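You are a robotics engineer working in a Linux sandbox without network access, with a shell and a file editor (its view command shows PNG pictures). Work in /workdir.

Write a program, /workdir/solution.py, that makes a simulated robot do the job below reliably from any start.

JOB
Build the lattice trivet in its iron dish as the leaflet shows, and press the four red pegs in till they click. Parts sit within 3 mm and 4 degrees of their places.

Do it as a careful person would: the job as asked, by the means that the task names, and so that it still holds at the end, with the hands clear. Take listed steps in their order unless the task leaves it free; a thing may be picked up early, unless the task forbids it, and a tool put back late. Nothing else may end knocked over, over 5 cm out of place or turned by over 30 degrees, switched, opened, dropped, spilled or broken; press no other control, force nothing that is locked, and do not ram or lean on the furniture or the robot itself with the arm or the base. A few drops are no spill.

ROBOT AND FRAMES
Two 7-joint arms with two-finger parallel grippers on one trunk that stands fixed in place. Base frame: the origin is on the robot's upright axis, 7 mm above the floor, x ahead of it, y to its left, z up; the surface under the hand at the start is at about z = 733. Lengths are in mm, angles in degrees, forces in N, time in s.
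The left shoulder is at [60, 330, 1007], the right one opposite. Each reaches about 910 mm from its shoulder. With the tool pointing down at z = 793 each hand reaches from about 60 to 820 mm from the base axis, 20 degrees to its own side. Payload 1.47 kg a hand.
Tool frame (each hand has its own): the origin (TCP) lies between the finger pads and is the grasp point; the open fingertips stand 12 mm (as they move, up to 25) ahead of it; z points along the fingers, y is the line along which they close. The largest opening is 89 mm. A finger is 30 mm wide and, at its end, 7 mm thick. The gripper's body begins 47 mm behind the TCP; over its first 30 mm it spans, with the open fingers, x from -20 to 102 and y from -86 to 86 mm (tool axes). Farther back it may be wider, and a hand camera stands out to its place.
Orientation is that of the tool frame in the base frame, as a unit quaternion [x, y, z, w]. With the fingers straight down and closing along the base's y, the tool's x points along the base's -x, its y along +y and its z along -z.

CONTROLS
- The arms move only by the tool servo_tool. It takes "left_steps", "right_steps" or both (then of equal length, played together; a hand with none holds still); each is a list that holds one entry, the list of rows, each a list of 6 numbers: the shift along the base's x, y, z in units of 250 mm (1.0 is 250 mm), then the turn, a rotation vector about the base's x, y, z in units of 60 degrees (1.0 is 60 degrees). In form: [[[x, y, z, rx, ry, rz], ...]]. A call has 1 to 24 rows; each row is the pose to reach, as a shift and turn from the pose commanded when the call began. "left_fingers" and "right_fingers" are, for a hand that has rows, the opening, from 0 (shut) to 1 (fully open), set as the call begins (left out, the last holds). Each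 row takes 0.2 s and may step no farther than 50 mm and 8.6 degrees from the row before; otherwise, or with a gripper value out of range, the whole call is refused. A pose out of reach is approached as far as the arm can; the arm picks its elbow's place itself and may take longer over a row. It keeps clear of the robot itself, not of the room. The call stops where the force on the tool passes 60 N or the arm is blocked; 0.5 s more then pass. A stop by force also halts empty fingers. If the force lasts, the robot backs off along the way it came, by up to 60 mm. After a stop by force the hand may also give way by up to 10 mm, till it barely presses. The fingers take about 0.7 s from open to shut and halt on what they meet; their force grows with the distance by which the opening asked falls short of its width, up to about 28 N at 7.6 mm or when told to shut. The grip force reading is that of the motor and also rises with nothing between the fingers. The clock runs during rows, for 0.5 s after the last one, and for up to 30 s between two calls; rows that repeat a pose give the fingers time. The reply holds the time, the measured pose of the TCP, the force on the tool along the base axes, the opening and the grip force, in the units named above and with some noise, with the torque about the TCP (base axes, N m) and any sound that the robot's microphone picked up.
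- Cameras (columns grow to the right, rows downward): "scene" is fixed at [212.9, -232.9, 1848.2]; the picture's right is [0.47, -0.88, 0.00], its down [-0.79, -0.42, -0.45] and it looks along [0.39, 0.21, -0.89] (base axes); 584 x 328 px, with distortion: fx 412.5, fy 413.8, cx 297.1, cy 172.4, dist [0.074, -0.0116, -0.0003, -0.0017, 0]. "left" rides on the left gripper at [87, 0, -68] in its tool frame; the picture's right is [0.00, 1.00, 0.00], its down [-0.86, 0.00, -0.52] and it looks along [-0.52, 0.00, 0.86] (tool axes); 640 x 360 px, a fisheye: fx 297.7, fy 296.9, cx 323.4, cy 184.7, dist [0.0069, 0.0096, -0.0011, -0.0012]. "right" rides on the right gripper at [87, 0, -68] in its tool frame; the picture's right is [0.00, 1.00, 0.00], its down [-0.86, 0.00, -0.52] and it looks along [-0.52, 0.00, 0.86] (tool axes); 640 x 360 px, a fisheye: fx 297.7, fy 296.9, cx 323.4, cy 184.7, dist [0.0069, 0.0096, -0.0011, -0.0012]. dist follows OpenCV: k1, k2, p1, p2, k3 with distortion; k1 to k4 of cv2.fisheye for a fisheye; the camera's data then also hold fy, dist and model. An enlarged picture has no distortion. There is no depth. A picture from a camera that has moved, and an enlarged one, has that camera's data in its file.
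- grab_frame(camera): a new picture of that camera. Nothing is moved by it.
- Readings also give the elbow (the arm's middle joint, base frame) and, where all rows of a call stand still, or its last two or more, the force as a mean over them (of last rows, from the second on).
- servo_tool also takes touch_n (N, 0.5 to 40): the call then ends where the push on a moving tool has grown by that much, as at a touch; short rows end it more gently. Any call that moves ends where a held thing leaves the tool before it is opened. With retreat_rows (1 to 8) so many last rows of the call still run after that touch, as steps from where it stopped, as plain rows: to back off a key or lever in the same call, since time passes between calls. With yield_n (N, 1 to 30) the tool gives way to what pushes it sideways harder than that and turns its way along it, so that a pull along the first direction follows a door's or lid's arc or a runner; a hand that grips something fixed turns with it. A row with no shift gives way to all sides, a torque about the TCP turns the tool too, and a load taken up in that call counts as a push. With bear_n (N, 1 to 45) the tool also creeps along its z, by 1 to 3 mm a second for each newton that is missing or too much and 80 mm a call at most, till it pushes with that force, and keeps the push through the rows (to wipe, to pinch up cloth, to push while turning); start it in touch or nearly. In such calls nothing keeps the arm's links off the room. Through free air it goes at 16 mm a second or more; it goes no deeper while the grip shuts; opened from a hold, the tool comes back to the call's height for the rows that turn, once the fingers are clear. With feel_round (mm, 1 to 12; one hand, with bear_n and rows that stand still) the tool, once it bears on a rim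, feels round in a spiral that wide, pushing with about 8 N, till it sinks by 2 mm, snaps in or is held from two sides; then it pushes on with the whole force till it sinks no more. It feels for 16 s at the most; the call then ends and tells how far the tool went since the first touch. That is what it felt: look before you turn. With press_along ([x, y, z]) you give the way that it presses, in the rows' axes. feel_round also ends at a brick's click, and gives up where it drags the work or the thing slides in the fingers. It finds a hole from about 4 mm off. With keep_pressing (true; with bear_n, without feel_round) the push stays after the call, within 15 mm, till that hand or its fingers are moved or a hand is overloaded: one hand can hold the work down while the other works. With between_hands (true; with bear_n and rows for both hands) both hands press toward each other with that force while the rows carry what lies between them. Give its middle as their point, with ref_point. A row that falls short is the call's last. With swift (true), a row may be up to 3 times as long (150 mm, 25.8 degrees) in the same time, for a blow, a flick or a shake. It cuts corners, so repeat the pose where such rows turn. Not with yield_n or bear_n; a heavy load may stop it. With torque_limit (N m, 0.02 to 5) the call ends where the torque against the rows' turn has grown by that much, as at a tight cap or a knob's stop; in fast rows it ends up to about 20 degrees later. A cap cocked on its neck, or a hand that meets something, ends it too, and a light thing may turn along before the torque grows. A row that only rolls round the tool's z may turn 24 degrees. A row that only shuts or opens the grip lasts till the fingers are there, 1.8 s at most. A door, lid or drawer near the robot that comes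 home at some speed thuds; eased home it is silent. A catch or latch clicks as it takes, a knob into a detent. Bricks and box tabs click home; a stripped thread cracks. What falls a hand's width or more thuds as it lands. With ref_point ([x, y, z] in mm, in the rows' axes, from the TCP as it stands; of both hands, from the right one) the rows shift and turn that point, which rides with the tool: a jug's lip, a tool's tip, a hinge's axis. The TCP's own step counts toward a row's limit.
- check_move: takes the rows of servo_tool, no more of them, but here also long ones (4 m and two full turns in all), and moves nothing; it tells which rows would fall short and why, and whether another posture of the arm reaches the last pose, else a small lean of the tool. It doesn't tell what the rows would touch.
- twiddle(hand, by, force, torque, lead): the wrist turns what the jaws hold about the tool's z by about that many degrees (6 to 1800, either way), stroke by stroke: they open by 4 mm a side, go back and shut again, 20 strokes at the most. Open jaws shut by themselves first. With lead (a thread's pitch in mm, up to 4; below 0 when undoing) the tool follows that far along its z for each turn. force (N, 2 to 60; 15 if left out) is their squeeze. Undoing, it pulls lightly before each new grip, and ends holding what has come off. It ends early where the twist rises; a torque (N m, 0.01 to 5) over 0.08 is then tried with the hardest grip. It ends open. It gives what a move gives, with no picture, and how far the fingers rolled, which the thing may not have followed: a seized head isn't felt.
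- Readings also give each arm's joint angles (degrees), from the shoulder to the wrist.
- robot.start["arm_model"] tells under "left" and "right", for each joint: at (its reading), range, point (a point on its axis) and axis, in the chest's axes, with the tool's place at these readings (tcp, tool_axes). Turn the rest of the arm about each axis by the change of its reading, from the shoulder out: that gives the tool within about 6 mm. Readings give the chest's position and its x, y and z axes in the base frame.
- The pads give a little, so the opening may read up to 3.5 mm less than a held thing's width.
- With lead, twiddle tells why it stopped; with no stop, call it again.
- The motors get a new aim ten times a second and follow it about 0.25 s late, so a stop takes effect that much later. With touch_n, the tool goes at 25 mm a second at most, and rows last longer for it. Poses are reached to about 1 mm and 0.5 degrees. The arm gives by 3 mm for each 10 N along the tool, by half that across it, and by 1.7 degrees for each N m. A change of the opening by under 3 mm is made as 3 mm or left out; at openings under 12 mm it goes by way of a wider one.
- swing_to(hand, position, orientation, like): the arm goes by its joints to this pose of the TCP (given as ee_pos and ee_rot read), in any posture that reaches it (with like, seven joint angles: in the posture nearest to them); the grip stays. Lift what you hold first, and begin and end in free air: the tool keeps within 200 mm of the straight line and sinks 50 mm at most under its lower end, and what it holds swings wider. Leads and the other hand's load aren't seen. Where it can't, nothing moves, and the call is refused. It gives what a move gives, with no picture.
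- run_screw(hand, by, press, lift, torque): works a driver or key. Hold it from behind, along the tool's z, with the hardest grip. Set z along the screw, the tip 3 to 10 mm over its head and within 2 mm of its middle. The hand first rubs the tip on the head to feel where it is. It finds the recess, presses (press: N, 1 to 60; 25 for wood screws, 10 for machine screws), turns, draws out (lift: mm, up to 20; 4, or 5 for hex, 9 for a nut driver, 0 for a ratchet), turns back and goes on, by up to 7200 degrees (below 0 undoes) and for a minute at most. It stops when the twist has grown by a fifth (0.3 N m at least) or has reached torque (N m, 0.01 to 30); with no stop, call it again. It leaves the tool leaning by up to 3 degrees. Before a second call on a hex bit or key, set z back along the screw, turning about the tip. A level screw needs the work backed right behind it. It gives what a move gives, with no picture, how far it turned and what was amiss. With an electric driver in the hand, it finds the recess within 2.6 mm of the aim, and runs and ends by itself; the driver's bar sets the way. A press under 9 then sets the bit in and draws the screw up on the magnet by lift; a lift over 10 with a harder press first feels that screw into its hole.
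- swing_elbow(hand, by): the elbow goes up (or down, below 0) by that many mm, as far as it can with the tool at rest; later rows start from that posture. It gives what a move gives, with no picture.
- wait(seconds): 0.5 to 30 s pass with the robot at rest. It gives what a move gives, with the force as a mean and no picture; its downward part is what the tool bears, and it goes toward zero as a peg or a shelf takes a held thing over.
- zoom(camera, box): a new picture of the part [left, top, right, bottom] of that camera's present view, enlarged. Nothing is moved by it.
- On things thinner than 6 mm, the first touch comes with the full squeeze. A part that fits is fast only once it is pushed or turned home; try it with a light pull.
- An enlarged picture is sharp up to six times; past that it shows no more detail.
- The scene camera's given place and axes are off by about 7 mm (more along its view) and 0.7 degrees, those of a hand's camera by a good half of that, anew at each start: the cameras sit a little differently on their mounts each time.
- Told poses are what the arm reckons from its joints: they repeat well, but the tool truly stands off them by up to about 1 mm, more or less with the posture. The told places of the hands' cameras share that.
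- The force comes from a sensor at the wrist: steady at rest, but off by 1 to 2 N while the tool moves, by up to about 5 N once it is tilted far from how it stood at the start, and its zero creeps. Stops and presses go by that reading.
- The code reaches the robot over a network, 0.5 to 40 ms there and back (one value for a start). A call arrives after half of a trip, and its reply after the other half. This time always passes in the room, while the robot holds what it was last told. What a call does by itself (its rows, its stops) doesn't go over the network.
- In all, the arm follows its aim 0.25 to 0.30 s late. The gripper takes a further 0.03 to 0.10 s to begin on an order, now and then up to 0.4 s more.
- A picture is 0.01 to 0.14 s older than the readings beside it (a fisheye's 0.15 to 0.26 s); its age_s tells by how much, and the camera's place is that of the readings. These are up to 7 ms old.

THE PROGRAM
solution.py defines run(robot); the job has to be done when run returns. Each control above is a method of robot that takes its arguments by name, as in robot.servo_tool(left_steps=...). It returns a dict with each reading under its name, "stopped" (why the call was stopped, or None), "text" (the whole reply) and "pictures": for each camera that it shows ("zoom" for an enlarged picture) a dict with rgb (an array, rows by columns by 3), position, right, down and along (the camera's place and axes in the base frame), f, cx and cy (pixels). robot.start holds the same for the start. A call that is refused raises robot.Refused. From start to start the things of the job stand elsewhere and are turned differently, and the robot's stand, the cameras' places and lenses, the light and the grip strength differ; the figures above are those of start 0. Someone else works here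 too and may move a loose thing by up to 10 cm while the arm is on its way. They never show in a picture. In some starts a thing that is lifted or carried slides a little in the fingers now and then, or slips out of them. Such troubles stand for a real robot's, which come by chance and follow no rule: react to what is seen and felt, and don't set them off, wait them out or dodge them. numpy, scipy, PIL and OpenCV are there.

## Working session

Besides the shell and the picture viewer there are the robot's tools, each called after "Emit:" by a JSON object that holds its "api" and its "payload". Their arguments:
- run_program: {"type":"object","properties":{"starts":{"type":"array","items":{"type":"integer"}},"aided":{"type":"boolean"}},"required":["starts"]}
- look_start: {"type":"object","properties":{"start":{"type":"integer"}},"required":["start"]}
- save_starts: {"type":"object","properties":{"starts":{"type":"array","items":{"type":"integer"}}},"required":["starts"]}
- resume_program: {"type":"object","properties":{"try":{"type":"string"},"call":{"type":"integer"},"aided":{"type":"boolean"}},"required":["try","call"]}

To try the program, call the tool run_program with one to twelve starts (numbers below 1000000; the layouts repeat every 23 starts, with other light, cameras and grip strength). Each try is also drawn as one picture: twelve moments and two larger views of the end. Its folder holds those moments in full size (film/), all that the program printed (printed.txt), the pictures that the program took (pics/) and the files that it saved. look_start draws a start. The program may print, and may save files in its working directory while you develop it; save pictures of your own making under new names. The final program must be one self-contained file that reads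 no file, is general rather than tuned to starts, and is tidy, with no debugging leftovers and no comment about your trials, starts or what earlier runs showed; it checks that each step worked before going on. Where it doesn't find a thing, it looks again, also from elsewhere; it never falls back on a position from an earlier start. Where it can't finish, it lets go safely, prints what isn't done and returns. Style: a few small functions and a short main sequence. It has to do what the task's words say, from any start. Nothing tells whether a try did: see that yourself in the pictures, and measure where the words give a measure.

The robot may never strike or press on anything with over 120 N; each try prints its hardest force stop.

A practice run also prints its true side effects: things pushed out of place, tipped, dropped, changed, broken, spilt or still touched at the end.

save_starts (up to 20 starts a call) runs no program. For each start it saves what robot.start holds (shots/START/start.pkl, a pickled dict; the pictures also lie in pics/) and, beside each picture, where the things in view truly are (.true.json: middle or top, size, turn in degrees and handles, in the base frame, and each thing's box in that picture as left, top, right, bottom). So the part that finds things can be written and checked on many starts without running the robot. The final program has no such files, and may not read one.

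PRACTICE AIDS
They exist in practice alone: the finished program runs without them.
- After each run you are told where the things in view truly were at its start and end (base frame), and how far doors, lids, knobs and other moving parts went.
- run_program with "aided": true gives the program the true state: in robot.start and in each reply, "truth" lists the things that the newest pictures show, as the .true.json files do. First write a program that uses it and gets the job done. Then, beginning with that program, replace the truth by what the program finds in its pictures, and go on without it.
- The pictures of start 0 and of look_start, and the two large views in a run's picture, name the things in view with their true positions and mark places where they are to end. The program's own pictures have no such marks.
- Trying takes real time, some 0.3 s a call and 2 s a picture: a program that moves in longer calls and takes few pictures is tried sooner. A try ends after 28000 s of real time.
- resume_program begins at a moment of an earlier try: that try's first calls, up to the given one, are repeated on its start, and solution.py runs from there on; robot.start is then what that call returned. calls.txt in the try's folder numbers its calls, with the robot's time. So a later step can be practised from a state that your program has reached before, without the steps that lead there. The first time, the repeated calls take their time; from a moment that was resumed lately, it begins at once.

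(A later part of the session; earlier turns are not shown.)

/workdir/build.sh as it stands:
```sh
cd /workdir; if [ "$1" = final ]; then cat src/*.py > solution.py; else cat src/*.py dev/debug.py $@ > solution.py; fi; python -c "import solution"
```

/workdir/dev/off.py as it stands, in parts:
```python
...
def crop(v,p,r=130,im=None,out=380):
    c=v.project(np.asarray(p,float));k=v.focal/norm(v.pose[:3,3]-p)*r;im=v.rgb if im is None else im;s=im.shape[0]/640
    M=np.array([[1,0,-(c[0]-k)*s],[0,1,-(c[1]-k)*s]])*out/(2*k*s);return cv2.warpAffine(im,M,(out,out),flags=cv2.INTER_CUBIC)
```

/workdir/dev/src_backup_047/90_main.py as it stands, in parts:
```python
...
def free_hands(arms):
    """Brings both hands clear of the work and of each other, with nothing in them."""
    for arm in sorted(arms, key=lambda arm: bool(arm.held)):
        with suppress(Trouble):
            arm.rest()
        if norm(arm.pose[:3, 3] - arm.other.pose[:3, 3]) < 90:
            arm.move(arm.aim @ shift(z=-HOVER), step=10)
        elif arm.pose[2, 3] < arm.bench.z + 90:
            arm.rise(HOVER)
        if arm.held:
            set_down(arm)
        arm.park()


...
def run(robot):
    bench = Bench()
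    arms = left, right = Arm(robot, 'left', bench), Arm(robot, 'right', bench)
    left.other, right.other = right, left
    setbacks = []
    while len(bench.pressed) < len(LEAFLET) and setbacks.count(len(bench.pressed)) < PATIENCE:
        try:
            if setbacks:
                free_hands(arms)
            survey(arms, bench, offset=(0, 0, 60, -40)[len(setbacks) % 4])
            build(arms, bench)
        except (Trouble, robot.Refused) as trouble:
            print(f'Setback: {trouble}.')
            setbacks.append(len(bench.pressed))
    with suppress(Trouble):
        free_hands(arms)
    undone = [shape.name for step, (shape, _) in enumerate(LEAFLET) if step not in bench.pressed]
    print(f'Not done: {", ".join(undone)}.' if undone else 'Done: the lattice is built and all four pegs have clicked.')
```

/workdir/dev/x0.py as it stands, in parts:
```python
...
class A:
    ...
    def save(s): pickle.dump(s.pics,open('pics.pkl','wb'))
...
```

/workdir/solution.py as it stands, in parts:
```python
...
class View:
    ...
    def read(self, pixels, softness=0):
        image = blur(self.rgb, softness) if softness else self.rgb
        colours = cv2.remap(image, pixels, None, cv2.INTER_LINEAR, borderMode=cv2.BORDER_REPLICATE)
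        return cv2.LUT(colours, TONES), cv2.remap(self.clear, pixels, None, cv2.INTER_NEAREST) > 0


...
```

View /workdir/runs/048_start94/film.png

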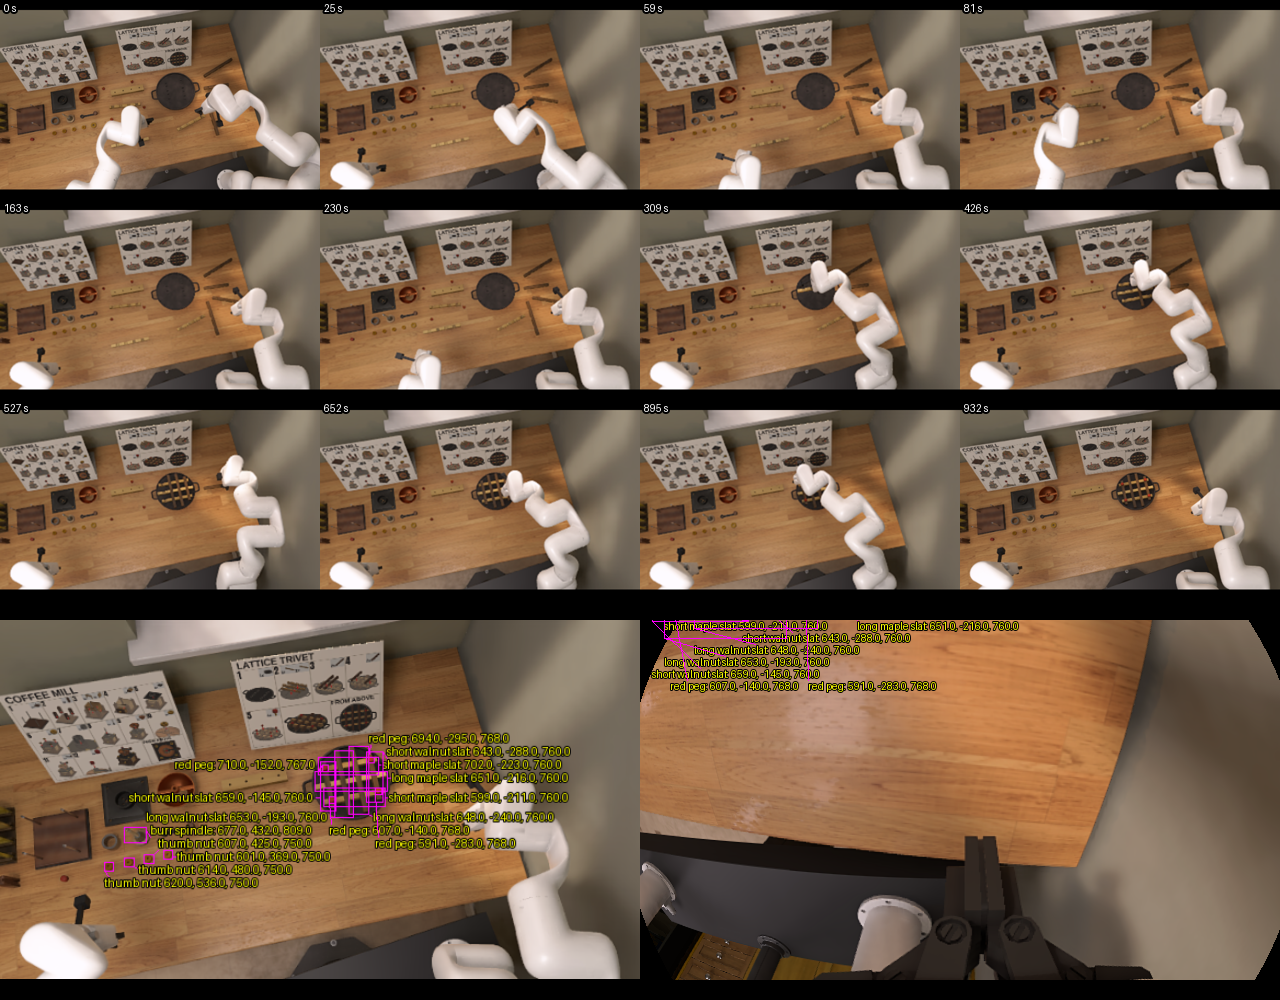

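```bash
cd /workdir; python - <<'E'
def sub(f, a, b):
    s = open(f).read(); assert s.count(a) == 1, (f, a, s.count(a)); open(f, 'w').write(s.replace(a, b))
f = 'src/90_main.py'
sub(f, "    setbacks = []\n", "    setbacks, mishaps = [], (Trouble, robot.Refused, ValueError, IndexError, cv2.error)\n")
sub(f, "except (Trouble, robot.Refused) as trouble", "except mishaps as trouble")
sub(f, "    with suppress(Trouble):\n        free_hands", "    with suppress(*mishaps):\n        free_hands")
E
cp -r src dev/src_backup_049; bash build.sh final; python - <<'E'
s = open('/workdir/solution.py').read().rstrip() + '\n'; open('/workdir/solution.py', 'w').write(s)
print(len(s.splitlines()), max(map(len, s.splitlines())))
E
grep -nE "print\(|open\(|truth|pickle|imwrite" solution.py; tail -22 solution.py; md5sum solution.py
```

```text
1579 120
1574:            print(f'Setback: {trouble}.')
1579:    print(f'Not done: {", ".join(undone)}.' if undone else 'Done: the lattice is built and all four pegs have clicked.')
        if step not in bench.pressed:
            press_home(arms, bench, step)


def run(robot):
    bench = Bench()
    arms = left, right = Arm(robot, 'left', bench), Arm(robot, 'right', bench)
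    left.other, right.other = right, left
    setbacks, mishaps = [], (Trouble, robot.Refused, ValueError, IndexError, cv2.error)
    while len(bench.pressed) < len(LEAFLET) and setbacks.count(len(bench.pressed)) < PATIENCE:
        try:
            if setbacks:
                free_hands(arms)
            survey(arms, bench, offset=(0, 0, 60, -40)[len(setbacks) % 4])
            build(arms, bench)
        except mishaps as trouble:
            print(f'Setback: {trouble}.')
            setbacks.append(len(bench.pressed))
    with suppress(*mishaps):
        free_hands(arms)
    undone = [shape.name for step, (shape, _) in enumerate(LEAFLET) if step not in bench.pressed]
    print(f'Not done: {", ".join(undone)}.' if undone else 'Done: the lattice is built and all four pegs have clicked.')
a3767cb0803b25ed59a7054b0c27f08b  solution.py
```

Emit:
{"api": "run_program", "payload": {"starts": [12,13,14,15,16,17]}}

```text
start 12: the program ran to its end; ended at 878 s after 476 calls; force stops 0; side effects: none; picture: runs/049_start12/film.png
truly, at the start (base frame, mm): short maple slat middle [417.0, 204.0, 747.0], turned 124.0 degrees; long maple slat middle [629.0, 271.0, 747.0], turned -82.0 degrees; short maple slat middle [569.0, 237.0, 747.0], turned -81.0 degrees; short walnut slat middle [613.0, -323.0, 747.0], turned -105.0 degrees; long walnut slat middle [524.0, -360.0, 747.0], turned -67.0 degrees; long walnut slat middle [790.0, -346.0, 747.0], turned 98.0 degrees; short walnut slat middle [710.0, -330.0, 747.0], turned 115.0 degrees; red peg middle [742.0, 368.0, 752.0], turned -10.0 degrees; red peg middle [789.0, 246.0, 752.0], turned 18.0 degrees; red peg middle [814.0, 220.0, 752.0], turned 111.0 degrees; red peg middle [481.0,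 11.0, 752.0], turned 26.0 degrees; trivet dish middle [696.0, -58.0, 746.0], turned -82.0 degrees; peg block middle [718.0, 237.0, 748.0], turned 98.0 degrees; setting wheel middle [516.0, 442.0, 743.0], turned -82.0 degrees; leaflet middle [943.0, -48.0, 870.0], turned -86.0 degrees; mill crank middle [579.0, 468.0, 754.0], turned -82.0 degrees
truly, at the end (base frame, mm): short maple slat middle [644.0, -66.0, 754.0], turned 98.0 degrees; long maple slat middle [696.0, -59.0, 754.0], turned -82.0 degrees; short maple slat middle [747.0, -52.0, 754.0], turned 98.0 degrees; short walnut slat middle [686.0, 12.0, 754.0], turned -172.0 degrees; long walnut slat middle [699.0, -83.0, 754.0], turned 8.0 degrees; long walnut slat middle [692.0, -35.0, 754.0], turned -172.0 degrees; short walnut slat middle [706.0, -130.0, 754.0], turned -172.0 degrees; red peg middle [634.0, 6.0, 762.0], turned 107.0 degrees; red peg middle [757.0, -123.0, 762.0], turned 69.0 degrees; red peg middle [737.0, 20.0, 762.0], turned 151.0 degrees; red peg middle [654.0, -137.0, 762.0], turned -123.0 degrees; thumb nut middle [506.0, 498.0, 744.0], turned -82.0 degrees; thumb nut middle [499.0, 554.0, 744.0], turned -82.0 degrees; setting wheel middle [516.0, 442.0, 743.0], turned -82.0 degrees; thumb nut middle [492.0, 610.0, 744.0], turned -82.0 degrees; burr spindle middle [565.0, 578.0, 803.0], turned -82.0 degrees
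Done: the lattice is built and all four pegs have clicked.

start 13: the program ran to its end; ended at 1079 s after 616 calls; force stops 0; side effects: none; picture: runs/049_start13/film.png
truly, at the start (base frame, mm): short maple slat middle [445.0, 187.0, 758.0], turned -92.0 degrees; long maple slat middle [673.0, 77.0, 758.0], turned -100.0 degrees; short maple slat middle [604.0, 131.0, 758.0], turned -104.0 degrees; short walnut slat middle [530.0, -524.0, 758.0], turned -122.0 degrees; long walnut slat middle [370.0, -258.0, 758.0], turned 73.0 degrees; long walnut slat middle [725.0, -518.0, 758.0], turned -76.0 degrees; short walnut slat middle [636.0, -484.0, 758.0], turned -96.0 degrees; red peg middle [431.0, -3.0, 763.0], turned 29.0 degrees; red peg middle [541.0, 241.0, 763.0], turned -167.0 degrees; red peg middle [873.0, 11.0, 763.0], turned 67.0 degrees; red peg middle [447.0, -169.0, 763.0], turned 166.0 degrees; trivet dish middle [652.0, -212.0, 757.0], turned -98.0 degrees
truly, at the end (base frame, mm): short maple slat middle [601.0, -204.0, 765.0], turned -98.0 degrees; long maple slat middle [652.0, -211.0, 765.0], turned -98.0 degrees; short maple slat middle [704.0, -219.0, 765.0], turned -98.0 degrees; short walnut slat middle [662.0, -140.0, 765.0], turned 172.0 degrees; long walnut slat middle [649.0, -235.0, 765.0], turned -8.0 degrees; long walnut slat middle [655.0, -187.0, 765.0], turned -8.0 degrees; short walnut slat middle [642.0, -283.0, 765.0], turned -8.0 degrees; red peg middle [610.0, -133.0, 772.0], turned -143.0 degrees; red peg middle [590.0, -276.0, 772.0], turned 71.0 degrees; red peg middle [713.0, -148.0, 772.0], turned -146.0 degrees; red peg middle [693.0, -290.0, 772.0], turned 53.0 degrees; thumb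 nut middle [634.0, 486.0, 755.0], turned -98.0 degrees; thumb nut middle [627.0, 431.0, 755.0], turned -98.0 degrees; thumb nut middle [642.0, 542.0, 755.0], turned -98.0 degrees; thumb nut middle [619.0, 375.0, 755.0], turned -98.0 degrees; setting wheel middle [613.0, 319.0, 753.0], turned -98.0 degrees
Setback: the long maple slat slipped out of the right hand.
Setback: the long maple slat is no longer where it was.
Done: the lattice is built and all four pegs have clicked.

start 14: the program ran to its end; ended at 1086 s after 613 calls; force stops 0; side effects: none; picture: runs/049_start14/film.png
truly, at the start (base frame, mm): short maple slat middle [559.0, 271.0, 758.0], turned -69.0 degrees; long maple slat middle [433.0, 133.0, 758.0], turned 111.0 degrees; short maple slat middle [622.0, 288.0, 758.0], turned -90.0 degrees; short walnut slat middle [764.0, -287.0, 758.0], turned -85.0 degrees; long walnut slat middle [603.0, -332.0, 758.0], turned -63.0 degrees; long walnut slat middle [852.0, -293.0, 758.0], turned -105.0 degrees; short walnut slat middle [688.0, -328.0, 758.0], turned -85.0 degrees; red peg middle [732.0, 340.0, 763.0], turned 152.0 degrees; red peg middle [479.0, 267.0, 763.0], turned 151.0 degrees; red peg middle [519.0, 111.0, 763.0], turned 105.0 degrees; red peg middle [748.0, 412.0, 763.0], turned -19.0 degrees; setting wheel middle [493.0, 471.0, 753.0], turned -80.0 degrees; mill crank middle [556.0, 498.0, 765.0], turned -80.0 degrees; thumb nut middle [482.0, 527.0, 755.0], turned -80.0 degrees; peg block middle [702.0, 272.0, 759.0], turned -80.0 degrees; bean hopper middle [669.0, 500.0, 779.0], turned -80.0 degrees
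truly, at the end (base frame, mm): short maple slat middle [639.0, -34.0, 765.0], turned -80.0 degrees; long maple slat middle [691.0, -25.0, 765.0], turned 100.0 degrees; short maple slat middle [742.0, -16.0, 765.0], turned 100.0 degrees; short walnut slat middle [773.0, -286.0, 758.0], turned -91.0 degrees; long walnut slat middle [694.0, -49.0, 765.0], turned 10.0 degrees; long walnut slat middle [814.0, -288.0, 758.0], turned -102.0 degrees; short walnut slat middle [688.0, -328.0, 758.0], turned -85.0 degrees; red peg middle [732.0, 340.0, 763.0], turned 152.0 degrees; red peg middle [479.0, 267.0, 763.0], turned 151.0 degrees; red peg middle [519.0, 111.0, 763.0], turned 105.0 degrees; red peg middle [748.0, 412.0, 763.0], turned -19.0 degrees; thumb nut middle [482.0, 527.0, 755.0], turned -80.0 degrees; setting wheel middle [493.0, 471.0, 753.0], turned -80.0 degrees; thumb nut middle [473.0, 582.0, 755.0], turned -80.0 degrees; burr spindle middle [537.0, 608.0, 814.0], turned -80.0 degrees; thumb nut middle [463.0, 637.0, 755.0], turned -80.0 degrees
Setback: the long walnut slat slipped out of the right hand.
Setback: the long walnut slat is out of reach.
Setback: the long walnut slat is out of reach.
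Setback: the long walnut slat is out of reach.
Setback: the long walnut slat is out of reach.
Setback: the long walnut slat is out of reach.
Not done: long walnut slat, short walnut slat, short walnut slat, red peg, red peg, red peg, red peg.

start 15: the program ran to its end; ended at 962 s after 532 calls; force stops 0; side effects: none; picture: runs/049_start15/film.png
truly, at the start (base frame, mm): short maple slat middle [411.0, 277.0, 758.0], turned 83.0 degrees; long maple slat middle [620.0, 244.0, 758.0], turned -86.0 degrees; short maple slat middle [529.0, 230.0, 758.0], turned -87.0 degrees; short walnut slat middle [817.0, -312.0, 758.0], turned -78.0 degrees; long walnut slat middle [591.0, -387.0, 758.0], turned -84.0 degrees; long walnut slat middle [361.0, -189.0, 758.0], turned -71.0 degrees; short walnut slat middle [693.0, -321.0, 758.0], turned 48.0 degrees; red peg middle [780.0, 265.0, 763.0], turned -21.0 degrees; red peg middle [663.0, 370.0, 763.0], turned -178.0 degrees; red peg middle [467.0, 72.0, 763.0], turned 92.0 degrees; red peg middle [451.0, -83.0, 763.0], turned -43.0 degrees; trivet dish middle [657.0, -61.0, 757.0], turned -87.0 degrees; setting wheel middle [516.0, 452.0, 753.0], turned -87.0 degrees; peg block middle [701.0, 232.0, 759.0], turned -87.0 degrees; mill crank middle [581.0, 473.0, 764.0], turned -87.0 degrees; thumb nut middle [511.0, 509.0, 754.0], turned -87.0 degrees
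truly, at the end (base frame, mm): short maple slat middle [606.0, -65.0, 765.0], turned 93.0 degrees; long maple slat middle [657.0, -62.0, 765.0], turned -87.0 degrees; short maple slat middle [709.0, -59.0, 765.0], turned -87.0 degrees; short walnut slat middle [654.0, 10.0, 765.0], turned 3.0 degrees; long walnut slat middle [656.0, -38.0, 765.0], turned -177.0 degrees; long walnut slat middle [659.0, -86.0, 765.0], turned -177.0 degrees; short walnut slat middle [661.0, -134.0, 765.0], turned 3.0 degrees; red peg middle [705.0, 13.0, 772.0], turned -68.0 degrees; red peg middle [713.0, -131.0, 772.0], turned -149.0 degrees; red peg middle [601.0, 7.0, 772.0], turned 2.0 degrees; red peg middle [609.0, -137.0, 774.0], turned 92.0 degrees; thumb nut middle [511.0, 509.0, 754.0], turned -87.0 degrees; thumb nut middle [508.0, 565.0, 754.0], turned -87.0 degrees; setting wheel middle [516.0, 452.0, 753.0], turned -87.0 degrees; thumb nut middle [505.0, 621.0, 754.0], turned -87.0 degrees; burr spindle middle [575.0, 583.0, 813.0], turned -87.0 degrees
Done: the lattice is built and all four pegs have clicked.

start 16: the program ran to its end; ended at 735 s after 406 calls; force stops 0; side effects: none; picture: runs/049_start16/film.png
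truly, at the start (base frame, mm): short maple slat middle [542.0, 158.0, 758.0], turned 150.0 degrees; long maple slat middle [829.0, 200.0, 758.0], turned 100.0 degrees; short maple slat middle [547.0, -98.0, 758.0], turned -55.0 degrees; short walnut slat middle [505.0, -287.0, 758.0], turned 50.0 degrees; long walnut slat middle [520.0, -457.0, 758.0], turned 4.0 degrees; long walnut slat middle [836.0, -359.0, 758.0], turned 103.0 degrees; short walnut slat middle [728.0, -409.0, 758.0], turned 83.0 degrees; red peg middle [908.0, 246.0, 763.0], turned -116.0 degrees; red peg middle [655.0, 136.0, 763.0], turned -155.0 degrees; red peg middle [643.0, 222.0, 763.0], turned 170.0 degrees; red peg middle [723.0, 262.0, 763.0], turned 85.0 degrees; trivet dish middle [737.0, -90.0, 757.0], turned -86.0 degrees; peg block middle [775.0, 204.0, 759.0], turned -86.0 degrees; setting wheel middle [584.0, 419.0, 753.0], turned -86.0 degrees; mill crank middle [649.0, 441.0, 765.0], turned -86.0 degrees
truly, at the end (base frame, mm): short maple slat middle [542.0, 158.0, 758.0], turned 150.0 degrees; long maple slat middle [820.0, 200.0, 758.0], turned 99.0 degrees; short maple slat middle [547.0, -98.0, 758.0], turned -55.0 degrees; short walnut slat middle [505.0, -287.0, 758.0], turned 50.0 degrees; long walnut slat middle [520.0, -457.0, 758.0], turned 4.0 degrees; long walnut slat middle [836.0, -359.0, 758.0], turned 103.0 degrees; short walnut slat middle [728.0, -409.0, 758.0], turned 83.0 degrees; red peg middle [908.0, 246.0, 763.0], turned -116.0 degrees; red peg middle [655.0, 136.0, 763.0], turned -155.0 degrees; red peg middle [643.0, 222.0, 763.0], turned 170.0 degrees; red peg middle [723.0, 262.0, 763.0], turned 85.0 degrees; thumb nut middle [573.0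, 532.0, 755.0], turned -86.0 degrees; thumb nut middle [578.0, 476.0, 755.0], turned -86.0 degrees; thumb nut middle [569.0, 588.0, 755.0], turned -86.0 degrees; setting wheel middle [584.0, 419.0, 753.0], turned -86.0 degrees; thumb nut middle [565.0, 644.0, 755.0], turned -86.0 degrees
Setback: the long maple slat is out of reach.
Setback: the long maple slat is out of reach.
Setback: the long maple slat is out of reach.
Setback: the long maple slat is out of reach.
Setback: the long maple slat is out of reach.
Not done: long maple slat, short maple slat, short maple slat, long walnut slat, long walnut slat, short walnut slat, short walnut slat, red peg, red peg, red peg, red peg.

start 17: the program ran to its end; ended at 950 s after 542 calls; force stops 0; side effects: none; picture: runs/049_start17/film.png
truly, at the start (base frame, mm): short maple slat middle [430.0, 132.0, 746.0], turned -114.0 degrees; long maple slat middle [606.0, 241.0, 746.0], turned -79.0 degrees; short maple slat middle [519.0, 253.0, 746.0], turned -82.0 degrees; short walnut slat middle [624.0, -295.0, 746.0], turned 151.0 degrees; long walnut slat middle [396.0, -367.0, 746.0], turned 133.0 degrees; long walnut slat middle [644.0, -394.0, 746.0], turned 11.0 degrees; short walnut slat middle [439.0, -122.0, 746.0], turned -93.0 degrees; red peg middle [847.0, 278.0, 751.0], turned 98.0 degrees; red peg middle [786.0, 317.0, 751.0], turned 130.0 degrees; red peg middle [730.0, 222.0, 751.0], turned 134.0 degrees; red peg middle [711.0, 151.0, 751.0], turned 152.0 degrees; trivet dish middle [619.0, -49.0, 745.0], turned -89.0 degrees; setting wheel middle [497.0, 469.0, 741.0], turned -89.0 degrees; peg block middle [674.0, 242.0, 747.0], turned -89.0 degrees; mill crank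 middle [563.0, 487.0, 753.0], turned -89.0 degrees; thumb nut middle [494.0, 526.0, 743.0], turned -89.0 degrees
truly, at the end (base frame, mm): short maple slat middle [568.0, -50.0, 753.0], turned -89.0 degrees; long maple slat middle [619.0, -50.0, 753.0], turned -89.0 degrees; short maple slat middle [671.0, -49.0, 753.0], turned -89.0 degrees; short walnut slat middle [618.0, 22.0, 753.0], turned -179.0 degrees; long walnut slat middle [619.0, -26.0, 753.0], turned -179.0 degrees; long walnut slat middle [620.0, -74.0, 753.0], turned 1.0 degrees; short walnut slat middle [621.0, -121.0, 753.0], turned 1.0 degrees; red peg middle [673.0, -120.0, 760.0], turned 172.0 degrees; red peg middle [566.0, 22.0, 760.0], turned -129.0 degrees; red peg middle [569.0, -122.0, 760.0], turned 123.0 degrees; red peg middle [670.0, 24.0, 760.0], turned 118.0 degrees; thumb nut middle [494.0, 526.0, 743.0], turned -89.0 degrees; setting wheel middle [497.0, 469.0, 741.0], turned -89.0 degrees; thumb nut middle [493.0, 582.0, 743.0], turned -89.0 degrees; burr spindle middle [560.0, 598.0, 802.0], turned -89.0 degrees; mill crank middle [563.0, 487.0, 753.0], turned -89.0 degrees
Setback: the short maple slat is no longer where it was.
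Done: the lattice is built and all four pegs have clicked.
```

```bash
cd /workdir; ls runs/049_start16/film | head -20; python - <<'E'
from PIL import Image
import glob
ims = []
for s in (14, 16):
    f = sorted(glob.glob(f'runs/049_start{s}/film/*'))
    print(f[0], f[-1], Image.open(f[0]).size)
    g = [x for x in f if 'scene' in x or True]
    im = Image.open(f[11]).convert('RGB'); ims.append(im.resize((1168, 656), Image.LANCZOS).crop((200, 0, 1100, 520)))
o = Image.new('RGB', (900, 1040)); o.paste(ims[0], (0, 0)); o.paste(ims[1], (0, 520)); o.save('dev/v_1416.png')
E
```

```text
00_0s.png
01_28s.png
02_52s.png
03_69s.png
04_121s.png
05_179s.png
06_223s.png
07_295s.png
08_393s.png
09_462s.png
10_618s.png
11_735s.png
runs/049_start14/film/00_0s.png runs/049_start14/film/11_1086s.png (640, 400)
runs/049_start16/film/00_0s.png runs/049_start16/film/11_735s.png (640, 400)
```

View /workdir/dev/v_1416.png

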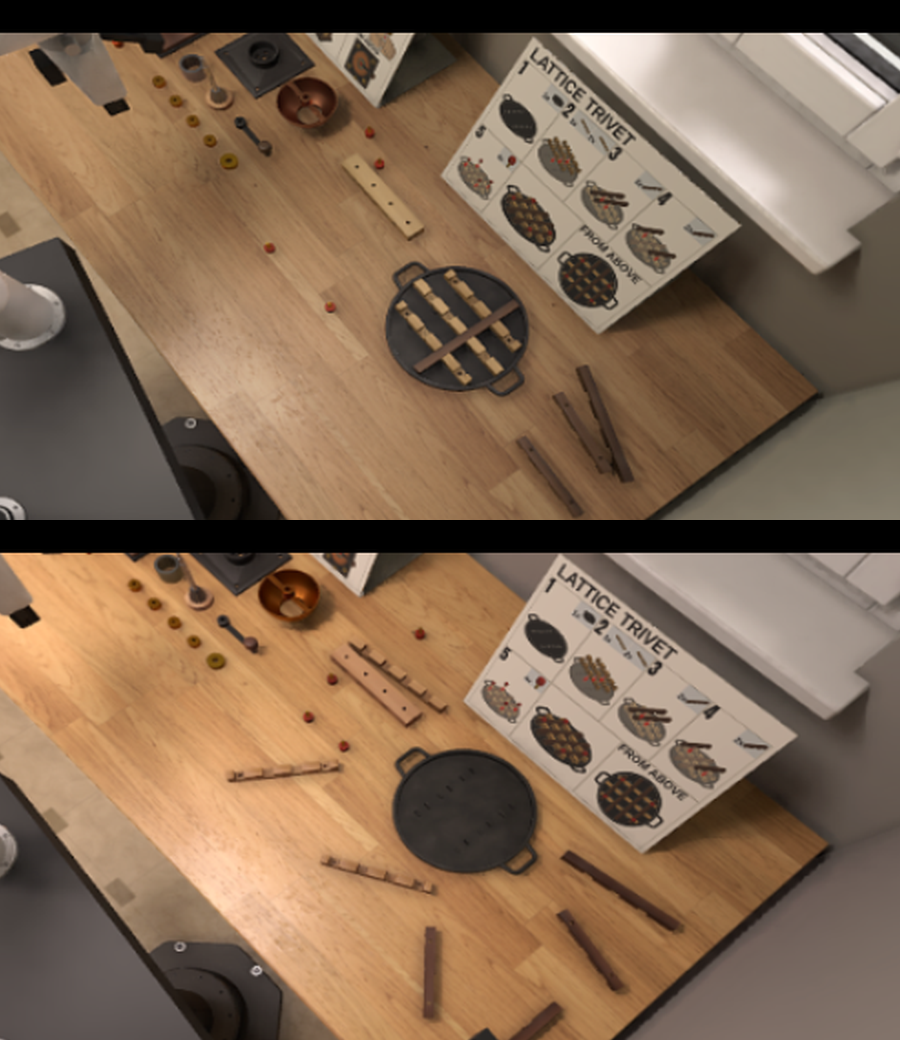

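```bash
cd /workdir; grep -n -i -B2 -A6 "skew" dev/src_backup_040/*.py | cut -d- -f2- | cut -c1-150 | head -70; for d in $(ls -d runs/04[0-6]_* runs/03*); do l=$(grep -m1 -n "plan plan_taking [a-z]* [0-9]" $d/log.txt 2>/dev/null | grep " 16.0)"); [ -n "$l" ] && echo $d $l | cut -c1-190; done
```

```text
96-
97-def reach_to_take(arm, grip, part, points):
dev/src_backup_040/60_plan.py:98:    """The best way to take a part with a grip; a slat far away may be taken askew, as it rights itself in the jaws."
99-    best = Reach()
dev/src_backup_040/60_plan.py:100:    for skew in both_ways(0) if part.shape is PEG else both_ways(0, 12, 24):
dev/src_backup_040/60_plan.py:101:        if best.cost > grip.cost + abs(skew) / 3:
102-            for turn in likenesses(part.shape):
dev/src_backup_040/60_plan.py:103:                reach = try_reach(arm, grip, part.pose @ turn @ rot('x', skew) @ grip.pose, points)
dev/src_backup_040/60_plan.py:104:                reach.cost += abs(skew) / 3
105-                best = min(best, reach)
106-    return best
107-
108-
109-def reach_to_put(arm, grip, shape, goal, points):
110-    """The best way to bring a part to a pose with a grip; the last few millimetres it may sink by itself."""
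```

```bash
cd /workdir; ls runs | grep -E "start(0|23|46|69|92)$" | tr '\n' ' '; for d in runs/04[1-5]_start69 runs/037_start69 runs/04*_start92 runs/03*_start46; do [ -f $d/log.txt ] || continue; n=$(grep -nE "plan_(direct|taking|giving) right [0-9].*array\(\[ ?8[0-9][0-9]\." $d/log.txt | head -1 | cut -d: -f1); [ -n "$n" ] && { echo "=== $d"; sed -n "$n,$((n+24))p" $d/log.txt | cut -c1-165; }; done | head -90
```

```text
002_start0 004_start0 005_start0 006_start0 007_start0 008_start0 017_start0 025_start46 027_start46 028_start46 037_start69 045_start92 046_start92 === runs/037_start69
[209 t375]   plan plan_direct right 13.1 1.7s (array([ 864., -318.,  771.]), array([ 0.54, -0.29, -0.79]), array([-31.,   0.,  31.]), 16.0)
[209 t375]   plan plan_direct right 3.1 0.3s (array([ 631., -264.,  764.]), array([-0., -0., -1.]), array([-26.,   0.,  21.]), 16.0)
[209 t375] >> take []
[210 t380]     servo r {'right_fingers': 40} [664.3  -2.3 830.1] F [ 0.1  0.1 -0.1] w 40.0  
[211 t382]     swing r  [ 630.1 -264.   814.3] F [0.3 0.2 0.2] w 40.0 [ 13  30  -7 102   4  48  72] 
[213 t383]   fit 36 look_at_part short walnut slat 1 m=0.85 [-0.5  0.7  0.1  0.  -0.  -0.1] err [-1.   1.  -0.2 -0.5]
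[214 t384]     servo r {'right_fingers': 27} [ 631.2 -263.7  814. ] F [0.3 0.2 0.1] w 26.7  
[215 t386]     servo r {'touch_n': 4} [ 630.2 -263.3  793.5] F [-0.1  0.   0.3] w 26.7  
[216 t388]     servo r {'touch_n': 4} [ 630.1 -262.6  763.6] F [0.1 0.1 0.3] w 26.7  
[217 t389]     servo r {'right_fingers': 0} [ 630.1 -262.6  763.5] F [0.3 0.2 0.3] w 15.9  
[218 t391]     servo r  [ 630.2 -262.8  813.8] F [-0.1  0.1  0. ] w 15.9  
[218 t391] >> put_in_place [5]
[219 t392]     swing r  [646.9 -99.5 824.3] F [ 0.1 -0.1  0.2] w 15.9 [20 40  2 85 -2 56 17] 
[221 t394]   fit 37 look_at_load short walnut slat 1 m=0.80 [ 0.2  0.5  0.  -0.  -0.6  0. ] err [-1.1  0.   0.2  0. ]
[223 t395]   fit 38 look_at_dish dish 6 m=0.65 [0.3 0.5 0.  0.1 0.3 0.1] err [-0.3 -0.3  0.3  0. ]
[223 t395]   fit 39 look_at_dish long maple slat 5 m=0.77 [-0. -0.  0. -0.  0. -0.] err [-1.2  0.6 -0.2  0. ]
[224 t396]     servo r {'touch_n': 4} [647.1 -98.3 796.6] F [ 0.   0.  -0.1] w 15.9  
[225 t400]     servo r {'touch_n': 4} [647.2 -98.9 770.8] F [ 0.3 -0.1  0.5] w 15.9  the force on the tool change
[226 t402]     servo r {'right_fingers': 27} [647.2 -98.9 770.8] F [0.3 0.2 0.1] w 27.3  
[227 t403]     servo r  [646.7 -98.9 820.9] F [0.1 0.2 0.2] w 27.3  
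[227 t403] >> press_home [5]
[228 t404]     swing r  [673.1 -97.1 837.3] F [0.2 0.  0.2] w 27.3 [21 44 -1 74  0 61 16] 
[229 t406]     servo r {'right_fingers': 0} [673.2 -97.  837.5] F [-0.1 -0.2  0.3] w 0.0  
[231 t407]   fit 40 look_at_dish dish 7 m=0.64 [-0.  -0.1  0.   0.1  0.3  0.1] err [-0.3 -0.5  0.3  0.2]
[231 t407]   fit 41 look_at_dish long maple slat 6 m=0.78 [-0.1  0.  -0.   0.   0.  -0. ] err [-1.3  0.4 -0.2  0.2]
=== runs/045_start92
[207 t366]   plan plan_direct right 13.0 1.6s (array([ 865., -319.,  771.]), array([ 0.54, -0.29, -0.79]), array([-31.,   0.,  31.]), 16.0)
[207 t366] >> take []
[208 t370]     servo r {'right_fingers': 40} [663.6  -1.8 828.1] F [ 0.2 -0.2 -0.3] w 40.0  
[209 t372]     swing r  [ 630.9 -264.8  814.2] F [ 0.6 -0.3  0.1] w 40.0 [ 15  31 -10 102   7  48  71] 
[211 t373]   fit 30 look_at_part short walnut slat 1 m=0.91 [-0.3  0.3  0.  -0.   0.  -0. ] err [-0.6  0.   0.3 -0.5]
[212 t375]     servo r {'right_fingers': 27} [ 631.4 -264.3  814.3] F [ 0.3 -0.2 -0.2] w 26.8  
[213 t376]     servo r {'touch_n': 4} [ 631.  -263.6  794. ] F [ 0.1 -0.1 -0.1] w 26.8  
[214 t378]     servo r {'touch_n': 4} [ 630.9 -263.9  764. ] F [ 0.4 -0.3  0.3] w 26.8  
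[215 t379]     servo r {'right_fingers': 0} [ 631.  -263.8  764.1] F [ 0.5 -0.3  0.2] w 16.0  
[216 t381]     servo r  [ 630.5 -264.   814.1] F [ 0.1 -0.1 -0.2] w 16.0  
[216 t381] >> put_in_place [5]
[217 t382]     swing r  [647.5 -98.9 824.4] F [ 0.1 -0.3 -0.6] w 16.0 [20 40  2 84 -2 56 17] 
[219 t384]   fit 31 look_at_load short walnut slat 1 m=0.67 [ 0.4  0.  -0.1 -0.  -0.  -0.1] err [-0.2  0.1  0.3  0.1]
[221 t385]   fit 32 look_at_dish dish 6 m=0.62 [-0.5  0.2 -0.2 -0.1  0.2  0.1] err [-0.3  0.2  0.7  0.3]
[221 t385]   fit 33 look_at_dish long maple slat 5 m=0.76 [ 0.  0.  0.  0. -0. -0.] err [-0.3 -0.8  0.2  0.3]
[222 t386]     servo r {'touch_n': 4} [647.3 -98.3 797.4] F [ 0.1  0.1 -0.4] w 16.0  
[223 t390]     servo r {'touch_n': 4} [647.8 -98.4 771.2] F [ 0.4 -0.2  0.2] w 16.0  the force on the tool change
[224 t392]     servo r {'right_fingers': 27} [647.  -98.9 771. ] F [ 0.5 -0.2 -0.3] w 27.2  
[225 t394]     servo r  [647.3 -98.8 821. ] F [ 0.4 -0.2 -0.1] w 27.2  
[225 t394] >> press_home [5]
[226 t394]     swing r  [672.7 -96.4 837.8] F [ 0.4 -0.1 -0.3] w 27.2 [20 44  2 74 -2 61 17] 
[227 t396]     servo r {'right_fingers': 0} [673.1 -96.2 837.8] F [ 0.3 -0.3  0.1] w 0.0  
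[229 t397]   fit 34 look_at_dish dish 7 m=0.64 [ 0.5 -0.1 -0.2  0.   0.   0. ] err [0.2 0.1 0.8 0.3]
[229 t397]   fit 35 look_at_dish long maple slat 6 m=0.74 [ 0.   0.1 -0.   0.  -0.  -0. ] err [ 0.1 -0.9  0.2  0.3]
[230 t399]     servo r {'touch_n': 4} [673.6 -96.6 813.9] F [-0.1  0.1  0.1] w 0.0  
```

```bash
cd /workdir; for d in runs/037_start69 runs/045_start92 runs/028_start46 runs/027_start46; do n=$(grep -nE "swing r  \[ ?8[3-9][0-9]\.[0-9] -3.. *\.[0-9]? +8" $d/log.txt | head -1 | cut -d: -f1); [ -n "$n" ] && { echo "=== $d"; sed -n "$((n+2)),$((n+15))p" $d/log.txt | grep -v look_at_dish | cut -c1-135; }; done
```

```text
=== runs/037_start69
[240 t425]     servo r {'right_fingers': 27} [ 864.4 -318.3  821.2] F [0.3 0.1 0.3] w 26.7  
[241 t427]     servo r {'touch_n': 4} [ 864.1 -317.6  801. ] F [0.2 0.  0.3] w 26.7  
[242 t428]     servo r {'touch_n': 4} [ 863.9 -317.4  770.3] F [ 0.4 -0.1  0.2] w 26.7  
[243 t430]     servo r {'right_fingers': 0} [ 864.1 -317.5  770.7] F [0.2 0.  0.4] w 0.0  
[244 t432]     servo r {'right_fingers': 27} [ 864.1 -317.5  770.7] F [0.2 0.  0.3] w 26.7  
[244 t432] TROUBLE the right hand got no proper hold of the short walnut slat
Setback: the right hand got no proper hold of the short walnut slat.
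[244 t432] >> free_hands []
[247 t435]     servo r  [ 863.4 -317.3  820.6] F [ 0.3 -0.3  0.3] w 26.7  
[248 t437]     swing r  [ 701.4 -318.5  881.3] F [0. 0. 0.] w 26.7 [ 14  26 -12 104 -13  31  68] 
[249 t439]     swing r  [ 541.1 -319.9  928.1] F [0.  0.  0.3] w 26.7 [  8  -2  -6 129  -4  43  34] 
[250 t440]     swing r  [ 379.6 -321.6  963.3] F [0.1 0.1 0.3] w 26.7 [ -4 -30   5 145   3  64  -1] 
[250 t440] >> survey []
[251 t441]     servo r {'right_fingers': 0} [ 379.6 -321.6  962.6] F [0.3 0.2 0.2] w 0.0  
=== runs/045_start92
[238 t415]     servo r {'right_fingers': 27} [ 864.3 -319.3  821.6] F [ 1.  -1.4 -0.9] w 26.8  
[239 t416]     servo r {'touch_n': 4} [ 864.5 -319.2  801.3] F [ 1.  -1.4 -0.8] w 26.8  
[240 t418]     servo r {'touch_n': 4} [ 864.4 -319.3  771.3] F [ 1.  -1.5 -0.4] w 26.8  
[241 t419]     servo r {'right_fingers': 0} [ 865.4 -319.2  774.4] F [ 1.5 -2.3  3.2] w 16.8  
[242 t421]     servo r  [ 863.9 -318.7  819.9] F [ 0.8 -1.5 -0.8] w 16.8  
[242 t421] >> put_in_place [6]
[243 t422]     swing r  [ 785.8 -276.   838.4] F [ 0.9 -1.2 -1.2] w 16.8 [ 16  43 -13  92 -24  16  75] 
[244 t424]     swing r  [ 708.9 -155.9  841.9] F [ 0.2 -0.5 -1.3] w 16.8 [ 29  33 -15 106 -24  13  61] 
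[245 t426]     swing r  [632.   41.9 835.2] F [ 0.1 -0.6 -1.9] w 16.8 [ 44  36 -11 100 -26  20  54] 
[247 t427]   fit 37 look_at_load short walnut slat 1 m=0.35 [-1.3  2.2  0.8 -0.1  0.3  0.4] err [-0.5  0.3  0.6  1.9]
[247 t427]   fit 38 look_at_load short walnut slat 1 m=0.41 [-4.4  1.9 -0.9 -0.  -1.3  0.2] err [-2.3  0.5  3.4  2. ]
[247 t427]   fit 39 look_at_load short walnut slat 1 m=0.36 [ 2.2  1.1 -0.  -0.1  6.3  0.2] err [-0.1  1.5  0.5  2.1]
[247 t427]   fit 40 look_at_load short walnut slat 1 m=0.29 [-0.5  1.5  0.3 -0.  -2.2  0.3] err [3.1 1.3 7.3 2. ]
[247 t427]   fit 41 look_at_load short walnut slat 1 m=0.32 [ 1.5  1.2  1.8 -0.4 -0.8  0.4] err [-2.2  1.2 -3.7  1.7]
```

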